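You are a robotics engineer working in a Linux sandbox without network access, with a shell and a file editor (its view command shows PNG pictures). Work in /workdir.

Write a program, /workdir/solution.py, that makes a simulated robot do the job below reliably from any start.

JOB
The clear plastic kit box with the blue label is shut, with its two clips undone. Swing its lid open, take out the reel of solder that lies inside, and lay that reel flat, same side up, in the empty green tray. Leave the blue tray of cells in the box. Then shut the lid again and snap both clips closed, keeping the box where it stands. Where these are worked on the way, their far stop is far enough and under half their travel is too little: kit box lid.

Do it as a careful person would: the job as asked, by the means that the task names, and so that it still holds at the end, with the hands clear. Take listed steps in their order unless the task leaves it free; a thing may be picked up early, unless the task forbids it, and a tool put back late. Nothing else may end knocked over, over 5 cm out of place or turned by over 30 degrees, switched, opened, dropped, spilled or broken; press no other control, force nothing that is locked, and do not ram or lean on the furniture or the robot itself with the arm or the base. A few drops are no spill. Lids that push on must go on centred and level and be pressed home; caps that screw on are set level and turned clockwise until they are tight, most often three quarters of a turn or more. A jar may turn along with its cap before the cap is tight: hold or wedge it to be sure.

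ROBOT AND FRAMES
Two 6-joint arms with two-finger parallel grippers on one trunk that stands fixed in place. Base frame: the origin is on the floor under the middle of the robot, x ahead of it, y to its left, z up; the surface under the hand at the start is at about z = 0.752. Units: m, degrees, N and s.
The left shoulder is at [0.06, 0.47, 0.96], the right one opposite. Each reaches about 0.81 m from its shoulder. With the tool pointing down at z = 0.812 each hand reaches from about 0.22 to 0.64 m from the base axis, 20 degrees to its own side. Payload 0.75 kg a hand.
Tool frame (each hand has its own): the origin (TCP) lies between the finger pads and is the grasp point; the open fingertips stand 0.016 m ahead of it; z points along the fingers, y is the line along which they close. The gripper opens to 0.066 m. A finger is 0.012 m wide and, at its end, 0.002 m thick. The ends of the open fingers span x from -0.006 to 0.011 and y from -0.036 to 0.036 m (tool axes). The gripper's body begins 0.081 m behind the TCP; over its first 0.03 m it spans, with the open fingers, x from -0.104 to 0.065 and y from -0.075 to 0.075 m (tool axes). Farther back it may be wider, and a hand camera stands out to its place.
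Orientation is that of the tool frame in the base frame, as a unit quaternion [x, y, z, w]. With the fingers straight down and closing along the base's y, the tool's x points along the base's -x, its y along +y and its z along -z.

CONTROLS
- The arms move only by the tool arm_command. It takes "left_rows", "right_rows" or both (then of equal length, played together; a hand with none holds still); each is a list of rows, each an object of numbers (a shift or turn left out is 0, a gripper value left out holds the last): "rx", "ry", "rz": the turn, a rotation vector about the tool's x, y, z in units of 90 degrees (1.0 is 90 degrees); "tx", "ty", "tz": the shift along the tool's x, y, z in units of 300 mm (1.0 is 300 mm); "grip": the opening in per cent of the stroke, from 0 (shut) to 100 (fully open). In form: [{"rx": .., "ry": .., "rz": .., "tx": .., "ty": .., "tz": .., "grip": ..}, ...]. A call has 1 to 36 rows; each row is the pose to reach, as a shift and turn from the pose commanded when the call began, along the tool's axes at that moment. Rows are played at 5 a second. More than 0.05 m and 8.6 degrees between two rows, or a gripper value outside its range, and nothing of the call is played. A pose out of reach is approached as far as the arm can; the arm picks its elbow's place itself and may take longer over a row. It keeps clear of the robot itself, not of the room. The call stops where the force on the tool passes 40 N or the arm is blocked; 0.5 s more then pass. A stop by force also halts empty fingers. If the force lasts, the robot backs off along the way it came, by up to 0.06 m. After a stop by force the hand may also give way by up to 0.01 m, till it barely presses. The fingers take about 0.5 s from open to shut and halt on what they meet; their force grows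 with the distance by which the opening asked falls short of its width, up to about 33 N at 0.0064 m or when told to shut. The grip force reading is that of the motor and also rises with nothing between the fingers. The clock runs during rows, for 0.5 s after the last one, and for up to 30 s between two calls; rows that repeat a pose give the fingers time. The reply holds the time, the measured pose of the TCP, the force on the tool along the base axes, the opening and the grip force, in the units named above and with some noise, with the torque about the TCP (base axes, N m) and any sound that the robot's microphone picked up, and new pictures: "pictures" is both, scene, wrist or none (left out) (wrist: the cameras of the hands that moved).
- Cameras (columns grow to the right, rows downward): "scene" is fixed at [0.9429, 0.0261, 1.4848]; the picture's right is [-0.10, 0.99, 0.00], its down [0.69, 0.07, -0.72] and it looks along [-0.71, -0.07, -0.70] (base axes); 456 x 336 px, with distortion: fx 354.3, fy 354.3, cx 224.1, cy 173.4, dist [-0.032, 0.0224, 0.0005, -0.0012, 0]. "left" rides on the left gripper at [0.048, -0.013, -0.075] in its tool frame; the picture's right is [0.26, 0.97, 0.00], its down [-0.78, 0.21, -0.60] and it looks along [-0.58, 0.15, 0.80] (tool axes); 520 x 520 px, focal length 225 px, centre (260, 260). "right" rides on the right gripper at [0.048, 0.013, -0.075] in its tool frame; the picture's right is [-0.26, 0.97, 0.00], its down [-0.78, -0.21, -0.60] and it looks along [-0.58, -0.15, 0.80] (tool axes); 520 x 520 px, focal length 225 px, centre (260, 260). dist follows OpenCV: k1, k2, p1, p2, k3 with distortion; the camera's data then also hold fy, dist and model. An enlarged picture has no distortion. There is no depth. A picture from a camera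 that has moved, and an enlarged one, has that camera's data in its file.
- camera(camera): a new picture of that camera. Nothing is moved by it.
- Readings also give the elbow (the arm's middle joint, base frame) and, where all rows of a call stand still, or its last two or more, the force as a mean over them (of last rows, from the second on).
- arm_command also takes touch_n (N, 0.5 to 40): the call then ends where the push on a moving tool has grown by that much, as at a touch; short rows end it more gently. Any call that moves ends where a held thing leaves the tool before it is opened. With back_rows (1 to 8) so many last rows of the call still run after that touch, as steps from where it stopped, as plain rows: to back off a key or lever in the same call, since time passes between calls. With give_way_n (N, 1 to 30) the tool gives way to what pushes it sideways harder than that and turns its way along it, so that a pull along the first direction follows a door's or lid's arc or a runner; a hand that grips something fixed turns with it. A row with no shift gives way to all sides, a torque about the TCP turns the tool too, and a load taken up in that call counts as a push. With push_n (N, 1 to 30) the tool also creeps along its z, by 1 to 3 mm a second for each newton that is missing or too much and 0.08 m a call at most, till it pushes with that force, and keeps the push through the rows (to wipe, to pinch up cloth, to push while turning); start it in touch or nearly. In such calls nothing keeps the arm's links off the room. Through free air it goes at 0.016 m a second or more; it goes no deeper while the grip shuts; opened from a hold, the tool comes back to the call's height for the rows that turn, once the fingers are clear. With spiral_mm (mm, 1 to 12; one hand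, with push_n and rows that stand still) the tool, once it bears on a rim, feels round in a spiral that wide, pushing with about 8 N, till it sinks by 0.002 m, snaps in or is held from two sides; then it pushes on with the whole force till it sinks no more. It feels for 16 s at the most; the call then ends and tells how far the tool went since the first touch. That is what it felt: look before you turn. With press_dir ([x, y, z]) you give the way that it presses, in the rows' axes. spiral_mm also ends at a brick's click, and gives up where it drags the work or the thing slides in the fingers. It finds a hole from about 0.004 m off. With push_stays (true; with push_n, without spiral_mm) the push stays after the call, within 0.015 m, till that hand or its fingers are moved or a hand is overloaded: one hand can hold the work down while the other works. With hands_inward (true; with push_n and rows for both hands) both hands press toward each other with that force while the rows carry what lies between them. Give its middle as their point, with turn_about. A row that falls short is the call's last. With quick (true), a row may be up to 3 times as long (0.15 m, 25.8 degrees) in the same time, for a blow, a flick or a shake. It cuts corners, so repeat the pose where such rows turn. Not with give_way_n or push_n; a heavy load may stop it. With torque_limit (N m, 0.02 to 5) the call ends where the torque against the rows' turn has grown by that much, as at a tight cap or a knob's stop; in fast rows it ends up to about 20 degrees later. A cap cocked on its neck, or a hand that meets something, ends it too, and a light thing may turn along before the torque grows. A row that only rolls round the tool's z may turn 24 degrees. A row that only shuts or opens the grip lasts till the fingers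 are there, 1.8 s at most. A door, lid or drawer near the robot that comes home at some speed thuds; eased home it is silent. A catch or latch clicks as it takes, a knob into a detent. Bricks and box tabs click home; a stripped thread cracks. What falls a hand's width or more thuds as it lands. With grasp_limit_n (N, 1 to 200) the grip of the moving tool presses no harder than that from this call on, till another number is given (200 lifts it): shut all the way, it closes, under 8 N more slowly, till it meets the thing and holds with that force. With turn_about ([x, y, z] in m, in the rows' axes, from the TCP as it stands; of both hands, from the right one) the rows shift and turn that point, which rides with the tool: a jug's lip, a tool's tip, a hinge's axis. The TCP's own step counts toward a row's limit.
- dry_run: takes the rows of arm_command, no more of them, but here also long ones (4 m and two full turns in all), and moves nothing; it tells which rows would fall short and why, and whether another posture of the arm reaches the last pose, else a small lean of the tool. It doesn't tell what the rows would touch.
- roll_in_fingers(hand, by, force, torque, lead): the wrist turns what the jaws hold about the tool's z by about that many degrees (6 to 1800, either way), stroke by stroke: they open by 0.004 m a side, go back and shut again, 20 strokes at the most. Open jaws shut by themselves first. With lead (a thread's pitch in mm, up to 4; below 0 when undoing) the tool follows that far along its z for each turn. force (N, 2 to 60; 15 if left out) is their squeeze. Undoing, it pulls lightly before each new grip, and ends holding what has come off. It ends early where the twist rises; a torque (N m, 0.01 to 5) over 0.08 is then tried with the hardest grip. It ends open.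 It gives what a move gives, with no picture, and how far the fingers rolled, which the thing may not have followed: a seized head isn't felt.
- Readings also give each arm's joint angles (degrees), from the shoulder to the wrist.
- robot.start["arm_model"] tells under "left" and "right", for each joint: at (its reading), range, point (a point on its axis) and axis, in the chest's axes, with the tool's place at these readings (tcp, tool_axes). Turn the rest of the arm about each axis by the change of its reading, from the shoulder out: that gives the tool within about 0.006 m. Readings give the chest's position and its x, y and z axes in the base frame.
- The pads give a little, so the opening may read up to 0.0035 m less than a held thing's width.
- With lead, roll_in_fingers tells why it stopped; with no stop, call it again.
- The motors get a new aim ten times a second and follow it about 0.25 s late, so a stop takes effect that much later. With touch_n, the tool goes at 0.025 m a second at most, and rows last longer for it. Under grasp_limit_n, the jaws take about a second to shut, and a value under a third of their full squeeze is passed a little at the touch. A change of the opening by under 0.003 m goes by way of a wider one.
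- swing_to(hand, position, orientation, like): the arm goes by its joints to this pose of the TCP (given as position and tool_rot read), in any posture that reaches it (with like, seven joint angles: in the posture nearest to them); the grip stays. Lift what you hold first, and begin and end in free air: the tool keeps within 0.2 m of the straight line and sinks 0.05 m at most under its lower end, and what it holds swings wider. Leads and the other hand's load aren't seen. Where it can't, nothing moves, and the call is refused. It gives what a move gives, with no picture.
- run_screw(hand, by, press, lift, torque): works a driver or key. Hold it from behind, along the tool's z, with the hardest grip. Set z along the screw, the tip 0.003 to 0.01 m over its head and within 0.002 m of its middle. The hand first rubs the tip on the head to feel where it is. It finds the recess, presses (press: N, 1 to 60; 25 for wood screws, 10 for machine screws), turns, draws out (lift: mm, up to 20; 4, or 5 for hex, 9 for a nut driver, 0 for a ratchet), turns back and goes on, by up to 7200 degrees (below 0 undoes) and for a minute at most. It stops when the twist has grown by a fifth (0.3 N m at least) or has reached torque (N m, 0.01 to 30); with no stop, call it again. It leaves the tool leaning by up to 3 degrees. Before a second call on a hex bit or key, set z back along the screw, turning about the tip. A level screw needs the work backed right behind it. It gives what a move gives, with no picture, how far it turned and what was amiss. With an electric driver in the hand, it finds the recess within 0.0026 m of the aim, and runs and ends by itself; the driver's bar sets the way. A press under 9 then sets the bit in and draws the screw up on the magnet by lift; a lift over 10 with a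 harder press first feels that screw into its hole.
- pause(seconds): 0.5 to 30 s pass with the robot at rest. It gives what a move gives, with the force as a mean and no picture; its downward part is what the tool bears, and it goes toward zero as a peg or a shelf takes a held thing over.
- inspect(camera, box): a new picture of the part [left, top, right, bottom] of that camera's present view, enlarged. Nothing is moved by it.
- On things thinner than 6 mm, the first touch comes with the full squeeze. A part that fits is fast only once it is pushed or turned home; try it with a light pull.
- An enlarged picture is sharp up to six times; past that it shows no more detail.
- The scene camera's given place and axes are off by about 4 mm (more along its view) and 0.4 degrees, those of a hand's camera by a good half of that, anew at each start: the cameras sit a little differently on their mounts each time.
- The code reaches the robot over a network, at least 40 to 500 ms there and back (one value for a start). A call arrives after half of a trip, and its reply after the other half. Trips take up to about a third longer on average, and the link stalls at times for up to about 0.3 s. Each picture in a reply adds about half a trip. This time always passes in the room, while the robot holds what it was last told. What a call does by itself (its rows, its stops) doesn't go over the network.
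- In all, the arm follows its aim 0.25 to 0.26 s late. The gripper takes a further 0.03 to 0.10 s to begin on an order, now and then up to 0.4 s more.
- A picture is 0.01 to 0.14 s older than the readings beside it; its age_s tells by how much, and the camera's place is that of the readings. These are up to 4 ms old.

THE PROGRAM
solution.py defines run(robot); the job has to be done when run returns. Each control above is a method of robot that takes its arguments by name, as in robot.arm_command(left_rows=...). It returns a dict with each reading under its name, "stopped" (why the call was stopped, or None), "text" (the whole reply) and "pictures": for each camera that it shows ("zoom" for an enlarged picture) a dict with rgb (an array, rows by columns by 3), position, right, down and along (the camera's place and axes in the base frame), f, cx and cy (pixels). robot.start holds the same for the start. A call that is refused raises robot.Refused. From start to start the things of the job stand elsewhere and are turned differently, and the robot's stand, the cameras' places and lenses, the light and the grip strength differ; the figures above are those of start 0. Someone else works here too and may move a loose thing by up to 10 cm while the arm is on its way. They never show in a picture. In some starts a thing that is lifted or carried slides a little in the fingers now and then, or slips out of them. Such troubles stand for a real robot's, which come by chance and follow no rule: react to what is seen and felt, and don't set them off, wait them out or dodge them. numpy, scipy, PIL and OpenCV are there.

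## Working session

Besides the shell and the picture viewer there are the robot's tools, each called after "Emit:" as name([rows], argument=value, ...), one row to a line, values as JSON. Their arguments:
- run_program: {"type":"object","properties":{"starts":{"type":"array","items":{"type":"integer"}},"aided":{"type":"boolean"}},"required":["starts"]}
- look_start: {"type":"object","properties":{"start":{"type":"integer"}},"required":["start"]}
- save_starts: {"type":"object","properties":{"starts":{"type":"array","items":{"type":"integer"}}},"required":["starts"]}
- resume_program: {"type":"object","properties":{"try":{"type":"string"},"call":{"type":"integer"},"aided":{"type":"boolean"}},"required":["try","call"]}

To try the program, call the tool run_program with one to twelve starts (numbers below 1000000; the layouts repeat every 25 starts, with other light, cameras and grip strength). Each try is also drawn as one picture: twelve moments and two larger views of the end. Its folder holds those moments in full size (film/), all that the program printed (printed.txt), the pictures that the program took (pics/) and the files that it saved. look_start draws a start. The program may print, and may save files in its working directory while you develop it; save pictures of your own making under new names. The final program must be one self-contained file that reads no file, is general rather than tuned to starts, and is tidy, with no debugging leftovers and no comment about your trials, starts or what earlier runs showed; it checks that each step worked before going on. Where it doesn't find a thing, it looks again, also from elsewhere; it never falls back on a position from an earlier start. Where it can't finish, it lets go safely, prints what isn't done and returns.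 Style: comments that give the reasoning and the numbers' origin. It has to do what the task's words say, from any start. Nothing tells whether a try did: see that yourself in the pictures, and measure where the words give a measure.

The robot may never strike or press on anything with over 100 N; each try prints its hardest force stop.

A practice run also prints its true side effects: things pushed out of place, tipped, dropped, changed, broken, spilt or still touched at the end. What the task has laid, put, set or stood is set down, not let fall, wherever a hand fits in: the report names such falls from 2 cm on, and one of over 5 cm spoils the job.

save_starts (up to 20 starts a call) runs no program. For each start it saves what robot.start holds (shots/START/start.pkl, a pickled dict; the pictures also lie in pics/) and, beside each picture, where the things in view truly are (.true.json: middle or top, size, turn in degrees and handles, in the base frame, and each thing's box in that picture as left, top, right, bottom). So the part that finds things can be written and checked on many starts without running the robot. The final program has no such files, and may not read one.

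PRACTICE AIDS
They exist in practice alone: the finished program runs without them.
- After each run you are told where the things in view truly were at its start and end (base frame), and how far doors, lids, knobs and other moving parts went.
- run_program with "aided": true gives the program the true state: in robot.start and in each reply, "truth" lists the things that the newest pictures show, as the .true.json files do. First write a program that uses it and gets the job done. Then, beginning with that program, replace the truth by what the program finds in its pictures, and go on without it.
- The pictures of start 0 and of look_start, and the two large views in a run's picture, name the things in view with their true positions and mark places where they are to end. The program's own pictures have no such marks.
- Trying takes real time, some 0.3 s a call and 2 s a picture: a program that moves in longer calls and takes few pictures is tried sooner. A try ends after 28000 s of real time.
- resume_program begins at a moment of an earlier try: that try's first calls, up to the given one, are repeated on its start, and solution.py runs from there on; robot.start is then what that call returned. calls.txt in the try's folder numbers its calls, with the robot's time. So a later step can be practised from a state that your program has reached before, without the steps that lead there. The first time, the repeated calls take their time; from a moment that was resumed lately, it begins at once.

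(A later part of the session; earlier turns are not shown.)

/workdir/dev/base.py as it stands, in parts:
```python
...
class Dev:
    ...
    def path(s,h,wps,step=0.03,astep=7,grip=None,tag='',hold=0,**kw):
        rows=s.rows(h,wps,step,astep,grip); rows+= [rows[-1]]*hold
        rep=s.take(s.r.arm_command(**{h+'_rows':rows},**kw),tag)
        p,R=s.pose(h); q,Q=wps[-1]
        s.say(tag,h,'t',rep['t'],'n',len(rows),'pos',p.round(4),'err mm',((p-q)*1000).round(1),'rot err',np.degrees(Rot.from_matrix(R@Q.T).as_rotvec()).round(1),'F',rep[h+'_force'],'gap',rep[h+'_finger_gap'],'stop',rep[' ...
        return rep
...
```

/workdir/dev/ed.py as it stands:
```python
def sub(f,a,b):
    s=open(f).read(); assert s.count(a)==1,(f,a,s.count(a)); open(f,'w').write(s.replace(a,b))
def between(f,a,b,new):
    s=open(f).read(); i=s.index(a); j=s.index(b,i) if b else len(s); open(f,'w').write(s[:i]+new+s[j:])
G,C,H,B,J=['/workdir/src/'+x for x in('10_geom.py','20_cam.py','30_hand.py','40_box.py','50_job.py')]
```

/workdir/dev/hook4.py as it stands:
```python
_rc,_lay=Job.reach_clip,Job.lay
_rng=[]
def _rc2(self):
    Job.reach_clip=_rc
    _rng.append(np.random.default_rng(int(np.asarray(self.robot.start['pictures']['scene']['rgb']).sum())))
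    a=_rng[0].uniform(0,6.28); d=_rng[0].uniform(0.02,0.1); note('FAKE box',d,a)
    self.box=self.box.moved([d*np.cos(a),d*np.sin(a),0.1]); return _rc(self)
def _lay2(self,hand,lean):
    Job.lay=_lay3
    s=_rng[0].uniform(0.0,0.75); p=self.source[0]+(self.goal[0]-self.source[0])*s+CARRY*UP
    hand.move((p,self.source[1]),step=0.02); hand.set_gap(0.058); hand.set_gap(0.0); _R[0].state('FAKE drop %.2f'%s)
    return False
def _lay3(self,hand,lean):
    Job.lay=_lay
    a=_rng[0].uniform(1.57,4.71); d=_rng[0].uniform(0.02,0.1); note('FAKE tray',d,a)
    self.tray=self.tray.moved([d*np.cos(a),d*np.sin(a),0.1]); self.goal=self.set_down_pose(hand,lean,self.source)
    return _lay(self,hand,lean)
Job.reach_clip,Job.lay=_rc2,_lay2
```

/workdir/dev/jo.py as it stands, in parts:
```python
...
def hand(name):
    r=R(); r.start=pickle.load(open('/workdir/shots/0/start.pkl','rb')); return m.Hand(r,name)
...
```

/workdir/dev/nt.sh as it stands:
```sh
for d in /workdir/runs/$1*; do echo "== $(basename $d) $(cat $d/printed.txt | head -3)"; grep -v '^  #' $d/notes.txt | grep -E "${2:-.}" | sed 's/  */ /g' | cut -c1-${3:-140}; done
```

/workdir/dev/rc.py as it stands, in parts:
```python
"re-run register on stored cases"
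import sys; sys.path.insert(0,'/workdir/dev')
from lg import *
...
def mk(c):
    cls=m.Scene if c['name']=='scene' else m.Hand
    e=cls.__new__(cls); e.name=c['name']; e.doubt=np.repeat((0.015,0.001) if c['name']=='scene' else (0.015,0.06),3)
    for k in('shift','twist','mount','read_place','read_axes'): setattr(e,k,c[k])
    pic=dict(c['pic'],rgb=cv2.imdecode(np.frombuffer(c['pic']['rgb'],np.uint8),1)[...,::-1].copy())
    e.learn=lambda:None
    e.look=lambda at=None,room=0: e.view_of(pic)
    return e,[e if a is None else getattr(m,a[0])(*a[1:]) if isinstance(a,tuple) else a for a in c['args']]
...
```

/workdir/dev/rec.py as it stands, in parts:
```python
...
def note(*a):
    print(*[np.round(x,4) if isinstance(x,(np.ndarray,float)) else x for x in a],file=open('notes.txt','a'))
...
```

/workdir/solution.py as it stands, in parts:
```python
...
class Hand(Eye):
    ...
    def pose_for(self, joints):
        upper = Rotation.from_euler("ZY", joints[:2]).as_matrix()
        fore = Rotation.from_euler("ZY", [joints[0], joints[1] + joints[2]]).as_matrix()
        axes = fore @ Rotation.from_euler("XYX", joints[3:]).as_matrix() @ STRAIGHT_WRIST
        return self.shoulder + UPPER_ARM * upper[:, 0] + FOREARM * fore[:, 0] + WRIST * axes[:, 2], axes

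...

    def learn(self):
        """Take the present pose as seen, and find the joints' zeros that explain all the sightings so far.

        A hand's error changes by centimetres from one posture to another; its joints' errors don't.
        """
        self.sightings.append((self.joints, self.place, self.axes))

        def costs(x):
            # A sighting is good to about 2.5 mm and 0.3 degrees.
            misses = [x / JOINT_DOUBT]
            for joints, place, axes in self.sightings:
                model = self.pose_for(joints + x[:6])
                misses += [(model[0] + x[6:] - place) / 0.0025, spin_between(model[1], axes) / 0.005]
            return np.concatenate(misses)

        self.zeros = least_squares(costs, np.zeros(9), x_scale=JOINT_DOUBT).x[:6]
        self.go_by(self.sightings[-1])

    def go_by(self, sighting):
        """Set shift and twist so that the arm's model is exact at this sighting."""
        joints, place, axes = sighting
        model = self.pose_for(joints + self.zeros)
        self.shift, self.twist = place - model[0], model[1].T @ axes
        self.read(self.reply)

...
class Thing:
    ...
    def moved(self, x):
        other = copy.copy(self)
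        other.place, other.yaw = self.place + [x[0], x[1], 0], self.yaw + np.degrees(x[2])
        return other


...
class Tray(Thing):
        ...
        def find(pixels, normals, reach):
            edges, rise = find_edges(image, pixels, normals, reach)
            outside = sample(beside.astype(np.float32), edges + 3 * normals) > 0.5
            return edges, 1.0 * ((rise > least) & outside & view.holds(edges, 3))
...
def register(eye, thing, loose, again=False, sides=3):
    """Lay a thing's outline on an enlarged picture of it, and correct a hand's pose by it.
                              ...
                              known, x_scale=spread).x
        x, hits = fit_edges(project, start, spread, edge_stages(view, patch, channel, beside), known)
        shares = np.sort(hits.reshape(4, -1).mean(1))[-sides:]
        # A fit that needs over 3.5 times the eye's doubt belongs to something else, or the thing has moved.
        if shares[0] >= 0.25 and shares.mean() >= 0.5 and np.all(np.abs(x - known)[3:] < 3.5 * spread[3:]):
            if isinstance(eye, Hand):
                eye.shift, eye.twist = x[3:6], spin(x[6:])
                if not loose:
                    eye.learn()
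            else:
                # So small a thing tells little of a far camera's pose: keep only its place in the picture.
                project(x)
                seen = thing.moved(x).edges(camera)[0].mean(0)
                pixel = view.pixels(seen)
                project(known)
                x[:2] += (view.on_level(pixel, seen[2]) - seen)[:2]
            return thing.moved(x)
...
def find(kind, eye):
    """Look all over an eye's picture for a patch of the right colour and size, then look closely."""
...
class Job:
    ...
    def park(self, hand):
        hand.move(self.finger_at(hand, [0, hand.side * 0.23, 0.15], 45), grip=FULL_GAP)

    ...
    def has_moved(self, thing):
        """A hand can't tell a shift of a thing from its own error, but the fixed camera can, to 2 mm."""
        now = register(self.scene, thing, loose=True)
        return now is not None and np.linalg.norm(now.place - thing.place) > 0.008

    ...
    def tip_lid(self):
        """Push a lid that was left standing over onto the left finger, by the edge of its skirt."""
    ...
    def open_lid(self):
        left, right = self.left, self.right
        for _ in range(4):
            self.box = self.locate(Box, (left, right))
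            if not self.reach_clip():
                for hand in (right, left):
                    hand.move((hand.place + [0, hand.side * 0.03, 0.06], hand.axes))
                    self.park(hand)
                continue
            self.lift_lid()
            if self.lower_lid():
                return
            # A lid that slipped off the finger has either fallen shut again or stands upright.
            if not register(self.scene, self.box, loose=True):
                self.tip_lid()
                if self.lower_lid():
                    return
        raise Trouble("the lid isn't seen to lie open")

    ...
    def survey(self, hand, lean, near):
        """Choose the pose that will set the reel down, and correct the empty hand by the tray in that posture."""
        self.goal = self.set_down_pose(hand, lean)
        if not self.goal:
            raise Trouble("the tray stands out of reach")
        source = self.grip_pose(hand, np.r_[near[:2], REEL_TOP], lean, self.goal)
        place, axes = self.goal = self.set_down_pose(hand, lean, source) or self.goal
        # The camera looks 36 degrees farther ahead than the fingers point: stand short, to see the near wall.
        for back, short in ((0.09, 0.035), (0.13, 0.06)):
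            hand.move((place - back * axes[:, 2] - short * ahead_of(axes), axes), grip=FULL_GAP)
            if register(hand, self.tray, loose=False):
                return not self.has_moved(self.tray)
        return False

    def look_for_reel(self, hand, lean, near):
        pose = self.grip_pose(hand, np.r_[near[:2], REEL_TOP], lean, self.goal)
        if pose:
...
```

Emit:
run_program(starts=[26,27,28,29], aided=true)

```text
start 26: the program ran to its end; ended at 225 s after 160 calls; force stops 1, the hardest at 40 N; side effects: none; picture: runs/023_start26/film.png
truly, at the start (base frame, m): kit box lid middle [0.374, 0.158, 0.791], turned to -0.0 degrees (shut 0.0, open 186.0); reel of solder middle [0.41, 0.15, 0.766], turned -90.0 degrees; parts tray top [0.682, 0.203, 0.754], turned 87.0 degrees; fresh alkaline cell middle [0.325, 0.107, 0.761], turned 0.0 degrees; fresh alkaline cell middle [0.325, 0.124, 0.761], turned 0.0 degrees; fresh alkaline cell middle [0.325, 0.141, 0.761], turned 0.0 degrees; tray of fresh cells middle [0.325, 0.15, 0.76], turned 0.0 degrees; fresh alkaline cell middle [0.325, 0.158, 0.761], turned 0.0 degrees; clear kit box middle [0.375, 0.159, 0.769], turned 0.0 degrees; fresh alkaline cell middle [0.325, 0.175, 0.761], turned 0.0 degrees; fresh alkaline cell middle [0.325, 0.192, 0.761], turned 0.0 degrees; sealed controller board pack middle [0.536, -0.109, 0.76], turned 0.0 degrees; yellow wire reel middle [0.38, 0.3, 0.763], turned -90.0 degrees; sealed character display pack middle [0.479, -0.214, 0.761], turned 0.0 degrees; ultrasonic sensor middle [0.546, -0.159, 0.759], turned -103.0 degrees; sealed diode pack middle [0.553, -0.199, 0.758], turned 0.0 degrees
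truly, at the end (base frame, m): kit box lid middle [0.374, 0.162, 0.791], turned to -0.0 degrees (shut 0.0, open 186.0); reel of solder middle [0.684, 0.202, 0.767], turned -116.0 degrees; parts tray top [0.682, 0.203, 0.754], turned 87.0 degrees; right kit box clip middle [0.421, 0.078, 0.781], turned to -0.0 degrees (shut 0.0, open 80.0); left kit box clip middle [0.327, 0.078, 0.779], turned to 0.0 degrees (shut 0.0, open 80.0); yellow wire reel middle [0.38, 0.3, 0.763], turned -90.0 degrees; sealed controller board pack middle [0.536, -0.109, 0.76], turned 0.0 degrees; fresh alkaline cell middle [0.324, 0.096, 0.761], turned 0.0 degrees; fresh alkaline cell middle [0.324, 0.11, 0.761], turned 0.0 degrees; sealed character display pack middle [0.479, -0.214, 0.761], turned 0.0 degrees; fresh alkaline cell middle [0.324, 0.124, 0.761], turned 0.0 degrees; ultrasonic sensor middle [0.546, -0.159, 0.759], turned -103.0 degrees; fresh alkaline cell middle [0.324, 0.139, 0.761], turned 0.0 degrees; sealed diode pack middle [0.553, -0.199, 0.758], turned 0.0 degrees; tray of fresh cells middle [0.324, 0.146, 0.76], turned 0.0 degrees; fresh alkaline cell middle [0.324, 0.154, 0.761], turned 0.0 degrees
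truly, parts that move: kit box lid turns from 0 (shut) to 186 (open) degrees: -0 at the start, -0 to 181.6 on the way, -0 at the end; right kit box clip turns from 0 (shut) to 80 (open) degrees: 80 at the start, -0 to 80 on the way, -0 at the end; left kit box clip turns from 0 (shut) to 80 (open) degrees: 80 at the start, 0 to 80 on the way, 0 at the end; ctrl key slides from 0 (shut) to 4 (open) mm: -0 at the start, -0 to -0 on the way, -0 at the end; fn key slides from 0 (shut) to 4 (open) mm: -0 at the start, -0 to -0 on the way, -0 at the end; shift key slides from 0 (shut) to 4 (open) mm: -0 at the start, -0 to -0 on the way, -0 at the end; caps key slides from 0 (shut) to 4 (open) mm: -0 at the start, -0 to -0 on the way, -0 at the end; alt key slides from 0 (shut) to 4 (open) mm: -0 at the start, -0 to -0 on the way, -0 at the end

start 27: the program ran to its end; ended at 239 s after 159 calls; force stops 0; side effects: solder reel tipped; picture: runs/023_start27/film.png
truly, at the start (base frame, m): kit box lid middle [0.374, 0.008, 0.791], turned to -0.0 degrees (shut 0.0, open 186.0); reel of solder middle [0.41, 0.0, 0.766], turned -90.0 degrees; parts tray top [0.613, 0.089, 0.754], turned -27.0 degrees; right kit box clip middle [0.422, -0.083, 0.787], turned to 80.0 degrees (shut 0.0, open 80.0); left kit box clip middle [0.328, -0.083, 0.786], turned to 80.0 degrees (shut 0.0, open 80.0); yellow wire reel middle [0.38, 0.15, 0.763], turned -90.0 degrees; fresh alkaline cell middle [0.325, 0.042, 0.761], turned 0.0 degrees; fresh alkaline cell middle [0.325, 0.025, 0.761], turned 0.0 degrees; fresh alkaline cell middle [0.325, 0.008, 0.761], turned 0.0 degrees; clear kit box middle [0.375, 0.009, 0.769], turned 0.0 degrees; fresh alkaline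 cell middle [0.325, -0.009, 0.761], turned 0.0 degrees; tray of fresh cells middle [0.325, 0.0, 0.76], turned 0.0 degrees; fresh alkaline cell middle [0.325, -0.026, 0.761], turned 0.0 degrees; fresh alkaline cell middle [0.325, -0.043, 0.761], turned 0.0 degrees; parts tray middle [0.613, 0.089, 0.764], turned -27.0 degrees; sealed controller board pack middle [0.536, -0.259, 0.76], turned 0.0 degrees
truly, at the end (base frame, m): kit box lid middle [0.375, 0.174, 0.777], turned to 181.5 degrees (shut 0.0, open 186.0); reel of solder middle [0.43, 0.031, 0.779], turned -90.0 degrees; parts tray top [0.613, 0.089, 0.754], turned -27.0 degrees; left kit box clip middle [0.328, 0.266, 0.779], turned to 80.0 degrees (shut 0.0, open 80.0); yellow wire reel middle [0.38, 0.15, 0.763], turned -90.0 degrees; sealed controller board pack middle [0.536, -0.259, 0.76], turned 0.0 degrees; fresh alkaline cell middle [0.325, -0.042, 0.761], turned 0.0 degrees; fresh alkaline cell middle [0.325, 0.043, 0.761], turned 0.0 degrees; sealed character display pack middle [0.479, -0.364, 0.761], turned 0.0 degrees; fresh alkaline cell middle [0.325, -0.025, 0.761], turned 0.0 degrees; fresh alkaline cell middle [0.325, 0.026, 0.761], turned 0.0 degrees; ultrasonic sensor middle [0.546, -0.309, 0.759], turned -103.0 degrees; fresh alkaline cell middle [0.325, -0.008, 0.761], turned 0.0 degrees; clear kit box middle [0.375, 0.009, 0.769], turned 0.0 degrees; sealed diode pack middle [0.553, -0.349, 0.758], turned 0.0 degrees; fresh alkaline cell middle [0.325, 0.009, 0.761], turned 0.0 degrees
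truly, parts that move: kit box lid turns from 0 (shut) to 186 (open) degrees: -0 at the start, -0 to 181.5 on the way, 181.5 at the end; right kit box clip turns from 0 (shut) to 80 (open) degrees: 80 at the start, 80 to 80 on the way, 80 at the end; left kit box clip turns from 0 (shut) to 80 (open) degrees: 80 at the start, 80 to 80 on the way, 80 at the end
Stopped: the reel isn't seen to lie flat in the tray. Not done: lay the reel in the tray, shut the lid, snap the clips.

start 28: the program ran to its end; ended at 208 s after 158 calls; force stops 0; side effects: none; picture: runs/023_start28/film.png
truly, at the start (base frame, m): kit box lid middle [0.374, -0.042, 0.791], turned to -0.0 degrees (shut 0.0, open 186.0); reel of solder middle [0.41, -0.05, 0.766], turned -90.0 degrees; parts tray top [0.609, -0.042, 0.754], turned -154.0 degrees; left kit box clip middle [0.327, -0.133, 0.786], turned to 80.0 degrees (shut 0.0, open 80.0); fresh alkaline cell middle [0.325, -0.093, 0.761], turned 0.0 degrees; fresh alkaline cell middle [0.325, -0.076, 0.761], turned 0.0 degrees; fresh alkaline cell middle [0.325, -0.059, 0.761], turned 0.0 degrees; clear kit box middle [0.375, -0.042, 0.769], turned 0.0 degrees; fresh alkaline cell middle [0.325, -0.008, 0.761], turned 0.0 degrees; tray of fresh cells middle [0.325, -0.05, 0.76], turned 0.0 degrees; fresh alkaline cell middle [0.325, -0.042, 0.761], turned 0.0 degrees; fresh alkaline cell middle [0.325, -0.025, 0.761], turned 0.0 degrees; yellow wire reel middle [0.38, 0.1, 0.763], turned -90.0 degrees; sealed controller board pack middle [0.536, -0.31, 0.76], turned 0.0 degrees; sealed character display pack middle [0.479, -0.415, 0.761], turned 0.0 degrees; ultrasonic sensor middle [0.546, -0.359,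 0.759], turned -103.0 degrees
truly, at the end (base frame, m): kit box lid middle [0.376, -0.042, 0.791], turned to -0.0 degrees (shut 0.0, open 186.0); reel of solder middle [0.608, -0.042, 0.767], turned -31.0 degrees; parts tray top [0.609, -0.042, 0.754], turned -154.0 degrees; right kit box clip middle [0.424, -0.125, 0.781], turned to -0.0 degrees (shut 0.0, open 80.0); left kit box clip middle [0.33, -0.126, 0.779], turned to 0.0 degrees (shut 0.0, open 80.0); yellow wire reel middle [0.38, 0.1, 0.763], turned -90.0 degrees; sealed controller board pack middle [0.536, -0.31, 0.76], turned 0.0 degrees; fresh alkaline cell middle [0.326, -0.093, 0.761], turned 1.0 degrees; sealed character display pack middle [0.479, -0.415, 0.761], turned 0.0 degrees; fresh alkaline cell middle [0.326, -0.076, 0.761], turned 1.0 degrees; fresh alkaline cell middle [0.326, -0.008, 0.761], turned 1.0 degrees; ultrasonic sensor middle [0.546, -0.359, 0.759], turned -103.0 degrees; fresh alkaline cell middle [0.326, -0.059, 0.761], turned 1.0 degrees; fresh alkaline cell middle [0.326, -0.025, 0.761], turned 1.0 degrees; sealed diode pack middle [0.553, -0.399, 0.758], turned 0.0 degrees; clear kit box middle [0.376, -0.042, 0.769], turned 1.0 degrees
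truly, parts that move: kit box lid turns from 0 (shut) to 186 (open) degrees: -0 at the start, -0 to 181.5 on the way, -0 at the end; left kit box clip turns from 0 (shut) to 80 (open) degrees: 80 at the start, 0 to 80 on the way, 0 at the end; right kit box clip turns from 0 (shut) to 80 (open) degrees: 80 at the start, -0 to 80 on the way, -0 at the end; ctrl key slides from 0 (shut) to 4 (open) mm: -0 at the start, -0 to -0 on the way, -0 at the end; fn key slides from 0 (shut) to 4 (open) mm: -0 at the start, -0 to -0 on the way, -0 at the end; alt key slides from 0 (shut) to 4 (open) mm: -0 at the start, -0 to -0 on the way, -0 at the end; shift key slides from 0 (shut) to 4 (open) mm: -0 at the start, -0 to -0 on the way, -0 at the end; z key slides from 0 (shut) to 4 (open) mm: -0 at the start, -0 to -0 on the way, -0 at the end

start 29: the program ran to its end; ended at 82 s after 78 calls; force stops 0; side effects: none; picture: runs/023_start29/film.png
truly, at the start (base frame, m): kit box lid middle [0.324, 0.108, 0.791], turned to -0.0 degrees (shut 0.0, open 186.0); reel of solder middle [0.36, 0.1, 0.766], turned -90.0 degrees; parts tray top [0.609, 0.189, 0.754], turned -80.0 degrees; fresh alkaline cell middle [0.275, 0.057, 0.761], turned 0.0 degrees; fresh alkaline cell middle [0.275, 0.074, 0.761], turned 0.0 degrees; fresh alkaline cell middle [0.275, 0.091, 0.761], turned 0.0 degrees; fresh alkaline cell middle [0.275, 0.108, 0.761], turned 0.0 degrees; clear kit box middle [0.325, 0.109, 0.769], turned 0.0 degrees; tray of fresh cells middle [0.275, 0.1, 0.76], turned 0.0 degrees; fresh alkaline cell middle [0.275, 0.125, 0.761], turned 0.0 degrees; fresh alkaline cell middle [0.275, 0.142, 0.761], turned 0.0 degrees; sealed controller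 board pack middle [0.486, -0.159, 0.76], turned 0.0 degrees; yellow wire reel middle [0.33, 0.25, 0.763], turned -90.0 degrees; sealed character display pack middle [0.429, -0.264, 0.761], turned 0.0 degrees; ultrasonic sensor middle [0.496, -0.209, 0.759], turned -103.0 degrees; sealed diode pack middle [0.503, -0.249, 0.758], turned 0.0 degrees
truly, at the end (base frame, m): kit box lid middle [0.324, 0.108, 0.791], turned to -0.0 degrees (shut 0.0, open 186.0); reel of solder middle [0.36, 0.1, 0.766], turned -90.0 degrees; parts tray top [0.609, 0.189, 0.754], turned -80.0 degrees; left kit box clip middle [0.278, 0.017, 0.786], turned to 80.0 degrees (shut 0.0, open 80.0); yellow wire reel middle [0.33, 0.25, 0.763], turned -90.0 degrees; fresh alkaline cell middle [0.275, 0.057, 0.761], turned 0.0 degrees; fresh alkaline cell middle [0.275, 0.074, 0.761], turned 0.0 degrees; fresh alkaline cell middle [0.275, 0.091, 0.761], turned 0.0 degrees; tray of fresh cells middle [0.275, 0.1, 0.76], turned 0.0 degrees; fresh alkaline cell middle [0.275, 0.108, 0.761], turned 0.0 degrees; fresh alkaline cell middle [0.275, 0.142, 0.761], turned 0.0 degrees; clear kit box middle [0.325, 0.109, 0.769], turned 0.0 degrees; fresh alkaline cell middle [0.275, 0.125, 0.761], turned 0.0 degrees; sealed controller board pack middle [0.486, -0.159, 0.76], turned 0.0 degrees; sealed character display pack middle [0.429, -0.264, 0.761], turned 0.0 degrees; ultrasonic sensor middle [0.496, -0.209, 0.759], turned -103.0 degrees
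truly, parts that move: kit box lid turns from 0 (shut) to 186 (open) degrees: -0 at the start, -0 to -0 on the way, -0 at the end; right kit box clip turns from 0 (shut) to 80 (open) degrees: 80 at the start, 80 to 80 on the way, 80 at the end; left kit box clip turns from 0 (shut) to 80 (open) degrees: 80 at the start, 80 to 80 on the way, 80 at the end
Stopped: the lid isn't seen to lie open. Not done: open the lid, lay the reel in the tray, shut the lid, snap the clips.
```

```bash
cd /workdir; sh dev/nt.sh 023_start29 '.' 130 | head -24; sh dev/nt.sh 023_start27 'FAKE|find_reel|pick|^!| T' 130 | head -24;  sh dev/nt.sh 023_start26 'FAKE|^!' 130;  sh dev/nt.sh 023_start28 'FAKE|^!' 130
```

```text
== 023_start29 Stopped: the lid isn't seen to lie open. Not done: open the lid, lay the reel in the tray, shut the lid, snap the clips.
> 2 register scene -> Box [0.3195 0.1014] 0.5
FAKE box 0.0562 5.4411
 surprise l [ 33. -44. 0.] [ 1.5 -8.1 -7. ] {}
> 9 register l[[ 4.1 -46.3 -3.6] [-0.1 0. -0.2 -8.7 -3.9 -2.3]] -> Box [0.3569 0.0594] 6.2
 surprise r [ 47. -45. -7.] [ 0.3 7.9 -3.4] {}
> 12 register r[[ 68.5 -32.9 -3.6] [-1.3 0.3 0. -8.5 5.6 0.8]] -> Box [0.3569 0.0594] 6.2
> 13 register scene -> Box [0.3195 0.1014] 0.5
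> 19 register scene -> Box [0.3195 0.1014] 0.5
 surprise l [-31. 43. 0.] [0.7 6.1 0.6] {}
> 26 register l[[-18.7 -18.5 -2.7] [ 3.2 1. -1.2 -3.1 -0.2 -3.1]] -> Box [0.3195 0.1014] 0.5
> 29 register r[[ 68.5 -32.9 -3.6] [-1.3 0.3 0. -8.5 5.6 0.8]] -> None
> 32 register r[[ 68.5 -32.9 -3.6] [-1.3 0.3 0. -8.5 5.6 0.8]] -> None
> 38 register scene -> Box [0.3195 0.1014] 0.5
 surprise l [-1. -0. 0.] [-0.4 -0.1 0.1] {}
> 45 register l[[-16.1 -18.9 -2.1] [ 3.2 1. -1. -2.5 0.3 -2.8]] -> Box [0.3195 0.1014] 0.5
> 48 register r[[ 68.5 -32.9 -3.6] [-1.3 0.3 0. -8.5 5.6 0.8]] -> None
> 51 register r[[ 68.5 -32.9 -3.6] [-1.3 0.3 0. -8.5 5.6 0.8]] -> None
> 57 register scene -> Box [0.3195 0.1014] 0.5
 surprise l [0. 0. 0.] [-0.1 -0.1 -0.1] {}
> 64 register l[[-14.6 -18.9 -2. ] [ 3.2 1. -0.9 -2.1 0.6 -2.7]] -> Box [0.3195 0.1014] 0.5
> 67 register r[[ 68.5 -32.9 -3.6] [-1.3 0.3 0. -8.5 5.6 0.8]] -> None
> 70 register r[[ 68.5 -32.9 -3.6] [-1.3 0.3 0. -8.5 5.6 0.8]] -> None
== 023_start27 Stopped: the reel isn't seen to lie flat in the tray. Not done: lay the reel in the tray, shut the lid, snap the clips.
FAKE box 0.0503 0.7275
 T lid 181.5 [80.0, 80.0] box [0.375, 0.009] 0.0 reel [0.41, 0.0, 0.766] 1
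> 51 register scene -> Tray [0.6226 0.0933] -27.7
> 54 register l[[15.3 7. 17.4] [-0.6 1.3 1.1 -2.3 -1.1 1.5]] -> Tray [0.6226 0.0933] -27.7
> 55 register scene -> Tray [0.6226 0.0933] -27.7
> 58 find_reel left -> Reel [0.4201 0.004 0.7837] tilt 1.0
> 61 find_reel left -> Reel [0.4195 0.006 0.7824] tilt 0.4
> 64 find_reel left -> Reel [0.4195 0.008 0.7813] tilt 0.7
> 67 pick left -> True
 T lid 181.5 [80.0, 80.0] box [0.375, 0.009] 0.0 reel [0.406, 0.006, 0.8] 2
FAKE drop 0.24 lid 181.5 [80.0, 80.0] box [0.375, 0.009] 0.0 reel [0.43, 0.031, 0.779] 91
> 76 register scene -> Tray [0.6226 0.0933] -27.7
> 79 register l[[13.2 7.9 11.6] [-0.7 1.3 0.9 -2.1 -1.4 1.4]] -> Tray [0.6226 0.0933] -27.7
> 80 register scene -> Tray [0.6227 0.0933] -27.7
> 83 find_reel left -> Reel [0.4869 0.0258 0.7841] tilt 3.0
> 86 find_reel left -> None
> 86 pick left -> False
 T lid 181.5 [80.0, 80.0] box [0.375, 0.009] 0.0 reel [0.43, 0.031, 0.779] 91
> 91 register scene -> Tray [0.6226 0.0933] -27.7
> 94 register l[[17.9 11.1 19. ] [-0.6 1.2 1.2 -2.2 -1.4 1.8]] -> Tray [0.6226 0.0933] -27.7
> 95 register scene -> Tray [0.6227 0.0933] -27.7
> 98 find_reel left -> Reel [0.5086 0.0633 0.7922] tilt 7.7
> 101 find_reel left -> None
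== 023_start26 
FAKE box 0.0237 5.6265
! 40 open_lid/lift_lid/move stopped in row 4 (right hand): the force on the tool passed its limit at 40 N (the reading
FAKE drop 0.50 lid 181.6 [80.0, 80.0] box [0.374, 0.162] 0.0 reel [0.547, 0.162, 0.765] 0
FAKE tray 0.0683 4.4786
! 136 snap_clips/snap/move click 
! 150 snap_clips/snap/move click 
== 023_start28 
FAKE box 0.0723 3.4156
FAKE drop 0.45 lid 181.5 [80.0, 80.0] box [0.375, -0.042] 0.0 reel [0.501, -0.046, 0.765] 0
FAKE tray 0.0378 4.3337
! 134 snap_clips/snap/move click 
! 148 snap_clips/snap/move click 
```

```bash
cd /workdir; cat > dev/x2.py <<'EOF'
import sys; sys.path.insert(0,'/workdir/dev')
from ed import *
sub(H,'''    def learn(self):
        """Take the present pose as seen, and find the joints' zeros that explain all the sightings so far.
''','''    def learn(self, sightings):
        """Find the joints' zeros that explain these sightings, and go by the last one.
''')
sub(H,'''        self.sightings.append((self.joints, self.place, self.axes))

''','''        self.sightings = sightings

''')
sub(H,'''in self.sightings:''','''in sightings:''')
sub(H,'''        self.go_by(self.sightings[-1])''','''        self.go_by(sightings[-1] if sightings else (self.joints, *self.pose_for(self.joints)))''')
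sub(B,'''eye.learn()''','''eye.learn(eye.sightings + [(eye.joints, eye.place, eye.axes)])''')
sub(J,'''                    self.park(hand)
                continue''','''                    self.park(hand)
                    # What a hand has learnt from a box that was moved is wrong.
                    hand.learn([])
                continue''')
sub(J,'''            if not register(self.scene, self.box, loose=True):
                self.tip_lid()''','''            if not find(Box, self.scene):
                self.tip_lid()''')
sub(J,'''            if register(hand, self.tray, loose=False):
                return not self.has_moved(self.tray)
        return False''','''            if register(hand, self.tray, loose=False):
                if not self.has_moved(self.tray):
                    return True
                hand.learn(hand.sightings[:-1])
                break
        return False''')
sub('/workdir/dev/rc.py','e.learn=lambda:None','e.learn=lambda s:None; e.sightings=[]; e.joints=None')
sub('/workdir/dev/hook4.py','''Job.reach_clip,Job.lay=_rc2,_lay2''','''_sv=Job.survey
def _sv2(self,hand,lean,near):
    Job.survey=_sv
    a=_rng[0].uniform(1.57,4.71); d=_rng[0].uniform(0.01,0.08); note('FAKE survey',d,a)
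    self.tray=self.tray.moved([d*np.cos(a),d*np.sin(a),0.1]); return _sv(self,hand,lean,near)
Job.reach_clip,Job.lay,Job.survey=_rc2,_lay3,_sv2''')
EOF
python3 dev/x2.py; cat src/*.py dev/rec.py dev/hook4.py > solution.py
```

```text
(no output)
```

Emit:
run_program(starts=[26,29,31], aided=true)

```text
start 26: the program ran to its end; ended at 205 s after 147 calls; force stops 0; side effects: none; picture: runs/024_start26/film.png
truly, at the start (base frame, m): kit box lid middle [0.374, 0.158, 0.791], turned to -0.0 degrees (shut 0.0, open 186.0); reel of solder middle [0.41, 0.15, 0.766], turned -90.0 degrees; parts tray top [0.682, 0.203, 0.754], turned 87.0 degrees; fresh alkaline cell middle [0.325, 0.107, 0.761], turned 0.0 degrees; fresh alkaline cell middle [0.325, 0.124, 0.761], turned 0.0 degrees; fresh alkaline cell middle [0.325, 0.141, 0.761], turned 0.0 degrees; tray of fresh cells middle [0.325, 0.15, 0.76], turned 0.0 degrees; fresh alkaline cell middle [0.325, 0.158, 0.761], turned 0.0 degrees; clear kit box middle [0.375, 0.159, 0.769], turned 0.0 degrees; fresh alkaline cell middle [0.325, 0.175, 0.761], turned 0.0 degrees; fresh alkaline cell middle [0.325, 0.192, 0.761], turned 0.0 degrees; sealed controller board pack middle [0.536, -0.109, 0.76], turned 0.0 degrees; yellow wire reel middle [0.38, 0.3, 0.763], turned -90.0 degrees; sealed character display pack middle [0.479, -0.214, 0.761], turned 0.0 degrees; ultrasonic sensor middle [0.546, -0.159, 0.759], turned -103.0 degrees; sealed diode pack middle [0.553, -0.199, 0.758], turned 0.0 degrees
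truly, at the end (base frame, m): kit box lid middle [0.376, 0.158, 0.791], turned to -0.0 degrees (shut 0.0, open 186.0); reel of solder middle [0.683, 0.203, 0.767], turned -115.0 degrees; parts tray top [0.682, 0.203, 0.754], turned 87.0 degrees; right kit box clip middle [0.423, 0.074, 0.781], turned to -0.0 degrees (shut 0.0, open 80.0); left kit box clip middle [0.329, 0.074, 0.779], turned to -0.0 degrees (shut 0.0, open 80.0); yellow wire reel middle [0.38, 0.3, 0.763], turned -90.0 degrees; sealed controller board pack middle [0.536, -0.109, 0.76], turned 0.0 degrees; fresh alkaline cell middle [0.326, 0.107, 0.761], turned 0.0 degrees; sealed character display pack middle [0.479, -0.214, 0.761], turned 0.0 degrees; fresh alkaline cell middle [0.326, 0.124, 0.761], turned 0.0 degrees; ultrasonic sensor middle [0.546, -0.159, 0.759], turned -103.0 degrees; fresh alkaline cell middle [0.326, 0.141, 0.761], turned 0.0 degrees; fresh alkaline cell middle [0.326, 0.192, 0.761], turned 0.0 degrees; sealed diode pack middle [0.553, -0.199, 0.758], turned 0.0 degrees; clear kit box middle [0.376, 0.158, 0.769], turned 0.0 degrees; tray of fresh cells middle [0.326, 0.149, 0.76], turned 0.0 degrees
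truly, parts that move: kit box lid turns from 0 (shut) to 186 (open) degrees: -0 at the start, -0 to 181.5 on the way, -0 at the end; right kit box clip turns from 0 (shut) to 80 (open) degrees: 80 at the start, -0 to 80 on the way, -0 at the end; left kit box clip turns from 0 (shut) to 80 (open) degrees: 80 at the start, -0 to 80 on the way, -0 at the end; ctrl key slides from 0 (shut) to 4 (open) mm: -0 at the start, -0 to -0 on the way, -0 at the end; fn key slides from 0 (shut) to 4 (open) mm: -0 at the start, -0 to -0 on the way, -0 at the end; shift key slides from 0 (shut) to 4 (open) mm: -0 at the start, -0 to -0 on the way, -0 at the end; caps key slides from 0 (shut) to 4 (open) mm: -0 at the start, -0 to -0 on the way, -0 at the end; alt key slides from 0 (shut) to 4 (open) mm: -0 at the start, -0 to -0 on the way, -0 at the end

start 29: the program ran to its end; ended at 188 s after 139 calls; force stops 0; side effects: none; picture: runs/024_start29/film.png
truly, at the start (base frame, m): kit box lid middle [0.324, 0.108, 0.791], turned to -0.0 degrees (shut 0.0, open 186.0); reel of solder middle [0.36, 0.1, 0.766], turned -90.0 degrees; parts tray top [0.609, 0.189, 0.754], turned -80.0 degrees; fresh alkaline cell middle [0.275, 0.057, 0.761], turned 0.0 degrees; fresh alkaline cell middle [0.275, 0.074, 0.761], turned 0.0 degrees; fresh alkaline cell middle [0.275, 0.091, 0.761], turned 0.0 degrees; fresh alkaline cell middle [0.275, 0.108, 0.761], turned 0.0 degrees; clear kit box middle [0.325, 0.109, 0.769], turned 0.0 degrees; tray of fresh cells middle [0.275, 0.1, 0.76], turned 0.0 degrees; fresh alkaline cell middle [0.275, 0.125, 0.761], turned 0.0 degrees; fresh alkaline cell middle [0.275, 0.142, 0.761], turned 0.0 degrees; sealed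 controller board pack middle [0.486, -0.159, 0.76], turned 0.0 degrees; yellow wire reel middle [0.33, 0.25, 0.763], turned -90.0 degrees; sealed character display pack middle [0.429, -0.264, 0.761], turned 0.0 degrees; ultrasonic sensor middle [0.496, -0.209, 0.759], turned -103.0 degrees; sealed diode pack middle [0.503, -0.249, 0.758], turned 0.0 degrees
truly, at the end (base frame, m): kit box lid middle [0.325, 0.106, 0.791], turned to -0.0 degrees (shut 0.0, open 186.0); reel of solder middle [0.608, 0.191, 0.767], turned -90.0 degrees; parts tray top [0.609, 0.189, 0.754], turned -80.0 degrees; right kit box clip middle [0.373, 0.022, 0.781], turned to 0.1 degrees (shut 0.0, open 80.0); left kit box clip middle [0.279, 0.022, 0.779], turned to 0.0 degrees (shut 0.0, open 80.0); yellow wire reel middle [0.33, 0.25, 0.763], turned -90.0 degrees; sealed controller board pack middle [0.486, -0.159, 0.76], turned 0.0 degrees; fresh alkaline cell middle [0.276, 0.055, 0.761], turned 0.0 degrees; sealed character display pack middle [0.429, -0.264, 0.761], turned 0.0 degrees; fresh alkaline cell middle [0.276, 0.072, 0.761], turned 0.0 degrees; fresh alkaline cell middle [0.275, 0.14, 0.761], turned 0.0 degrees; ultrasonic sensor middle [0.496, -0.209, 0.759], turned -103.0 degrees; fresh alkaline cell middle [0.276, 0.089, 0.761], turned 0.0 degrees; fresh alkaline cell middle [0.276, 0.123, 0.761], turned 0.0 degrees; sealed diode pack middle [0.503, -0.249, 0.758], turned 0.0 degrees; clear kit box middle [0.326, 0.106, 0.769], turned 0.0 degrees
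truly, parts that move: kit box lid turns from 0 (shut) to 186 (open) degrees: -0 at the start, -0 to 181.5 on the way, -0 at the end; right kit box clip turns from 0 (shut) to 80 (open) degrees: 80 at the start, 0.1 to 80 on the way, 0.1 at the end; left kit box clip turns from 0 (shut) to 80 (open) degrees: 80 at the start, 0 to 80 on the way, 0 at the end; ctrl key slides from 0 (shut) to 4 (open) mm: -0 at the start, -0 to -0 on the way, -0 at the end; shift key slides from 0 (shut) to 4 (open) mm: -0 at the start, -0 to -0 on the way, -0 at the end; fn key slides from 0 (shut) to 4 (open) mm: -0 at the start, -0 to -0 on the way, -0 at the end; caps key slides from 0 (shut) to 4 (open) mm: -0 at the start, -0 to -0 on the way, -0 at the end; tab key slides from 0 (shut) to 4 (open) mm: -0 at the start, -0 to -0 on the way, -0 at the end

start 31: the program ran to its end; ended at 241 s after 154 calls; force stops 0; side effects: none; picture: runs/024_start31/film.png
truly, at the start (base frame, m): kit box lid middle [0.324, -0.042, 0.791], turned to -0.0 degrees (shut 0.0, open 186.0); reel of solder middle [0.36, -0.05, 0.766], turned -90.0 degrees; parts tray top [0.618, -0.05, 0.754], turned -151.0 degrees; left kit box clip middle [0.278, -0.133, 0.786], turned to 80.0 degrees (shut 0.0, open 80.0); yellow wire reel middle [0.33, 0.1, 0.763], turned -90.0 degrees; fresh alkaline cell middle [0.275, -0.008, 0.761], turned 0.0 degrees; clear kit box middle [0.325, -0.041, 0.769], turned 0.0 degrees; fresh alkaline cell middle [0.275, -0.025, 0.761], turned 0.0 degrees; fresh alkaline cell middle [0.275, -0.042, 0.761], turned 0.0 degrees; fresh alkaline cell middle [0.275, -0.059, 0.761], turned 0.0 degrees; tray of fresh cells middle [0.275, -0.05,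 0.76], turned 0.0 degrees; fresh alkaline cell middle [0.275, -0.076, 0.761], turned 0.0 degrees; fresh alkaline cell middle [0.275, -0.093, 0.761], turned 0.0 degrees; parts tray middle [0.618, -0.05, 0.764], turned -151.0 degrees; sealed controller board pack middle [0.486, -0.309, 0.76], turned 0.0 degrees; sealed button pack middle [0.602, -0.154, 0.755], turned 0.0 degrees
truly, at the end (base frame, m): kit box lid middle [0.323, -0.037, 0.791], turned to -0.0 degrees (shut 0.0, open 186.0); reel of solder middle [0.616, -0.052, 0.767], turned -144.0 degrees; parts tray top [0.618, -0.05, 0.754], turned -151.0 degrees; right kit box clip middle [0.37, -0.122, 0.781], turned to -0.0 degrees (shut 0.0, open 80.0); left kit box clip middle [0.276, -0.125, 0.781], turned to 33.0 degrees (shut 0.0, open 80.0); yellow wire reel middle [0.33, 0.1, 0.763], turned -90.0 degrees; sealed controller board pack middle [0.486, -0.309, 0.76], turned 0.0 degrees; fresh alkaline cell middle [0.273, -0.088, 0.761], turned 0.0 degrees; fresh alkaline cell middle [0.273, -0.071, 0.761], turned 0.0 degrees; fresh alkaline cell middle [0.274, -0.003, 0.761], turned 0.0 degrees; sealed character display pack middle [0.429, -0.414, 0.761], turned 0.0 degrees; ultrasonic sensor middle [0.496, -0.359, 0.759], turned -103.0 degrees; fresh alkaline cell middle [0.273, -0.054, 0.761], turned 0.0 degrees; fresh alkaline cell middle [0.273, -0.02, 0.761], turned 0.0 degrees; clear kit box middle [0.323, -0.037, 0.769], turned 0.0 degrees; tray of fresh cells middle [0.273, -0.045, 0.76], turned 0.0 degrees
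truly, parts that move: kit box lid turns from 0 (shut) to 186 (open) degrees: -0 at the start, -0 to 181.5 on the way, -0 at the end; left kit box clip turns from 0 (shut) to 80 (open) degrees: 80 at the start, 29.1 to 80 on the way, 33 at the end; right kit box clip turns from 0 (shut) to 80 (open) degrees: 80 at the start, -0 to 80 on the way, -0 at the end; ctrl key slides from 0 (shut) to 4 (open) mm: -0 at the start, -0 to -0 on the way, -0 at the end; fn key slides from 0 (shut) to 4 (open) mm: -0 at the start, -0 to -0 on the way, -0 at the end; alt key slides from 0 (shut) to 4 (open) mm: -0 at the start, -0 to -0 on the way, -0 at the end; shift key slides from 0 (shut) to 4 (open) mm: -0 at the start, -0 to -0 on the way, -0 at the end; z key slides from 0 (shut) to 4 (open) mm: -0 at the start, -0 to -0 on the way, -0 at the end
```

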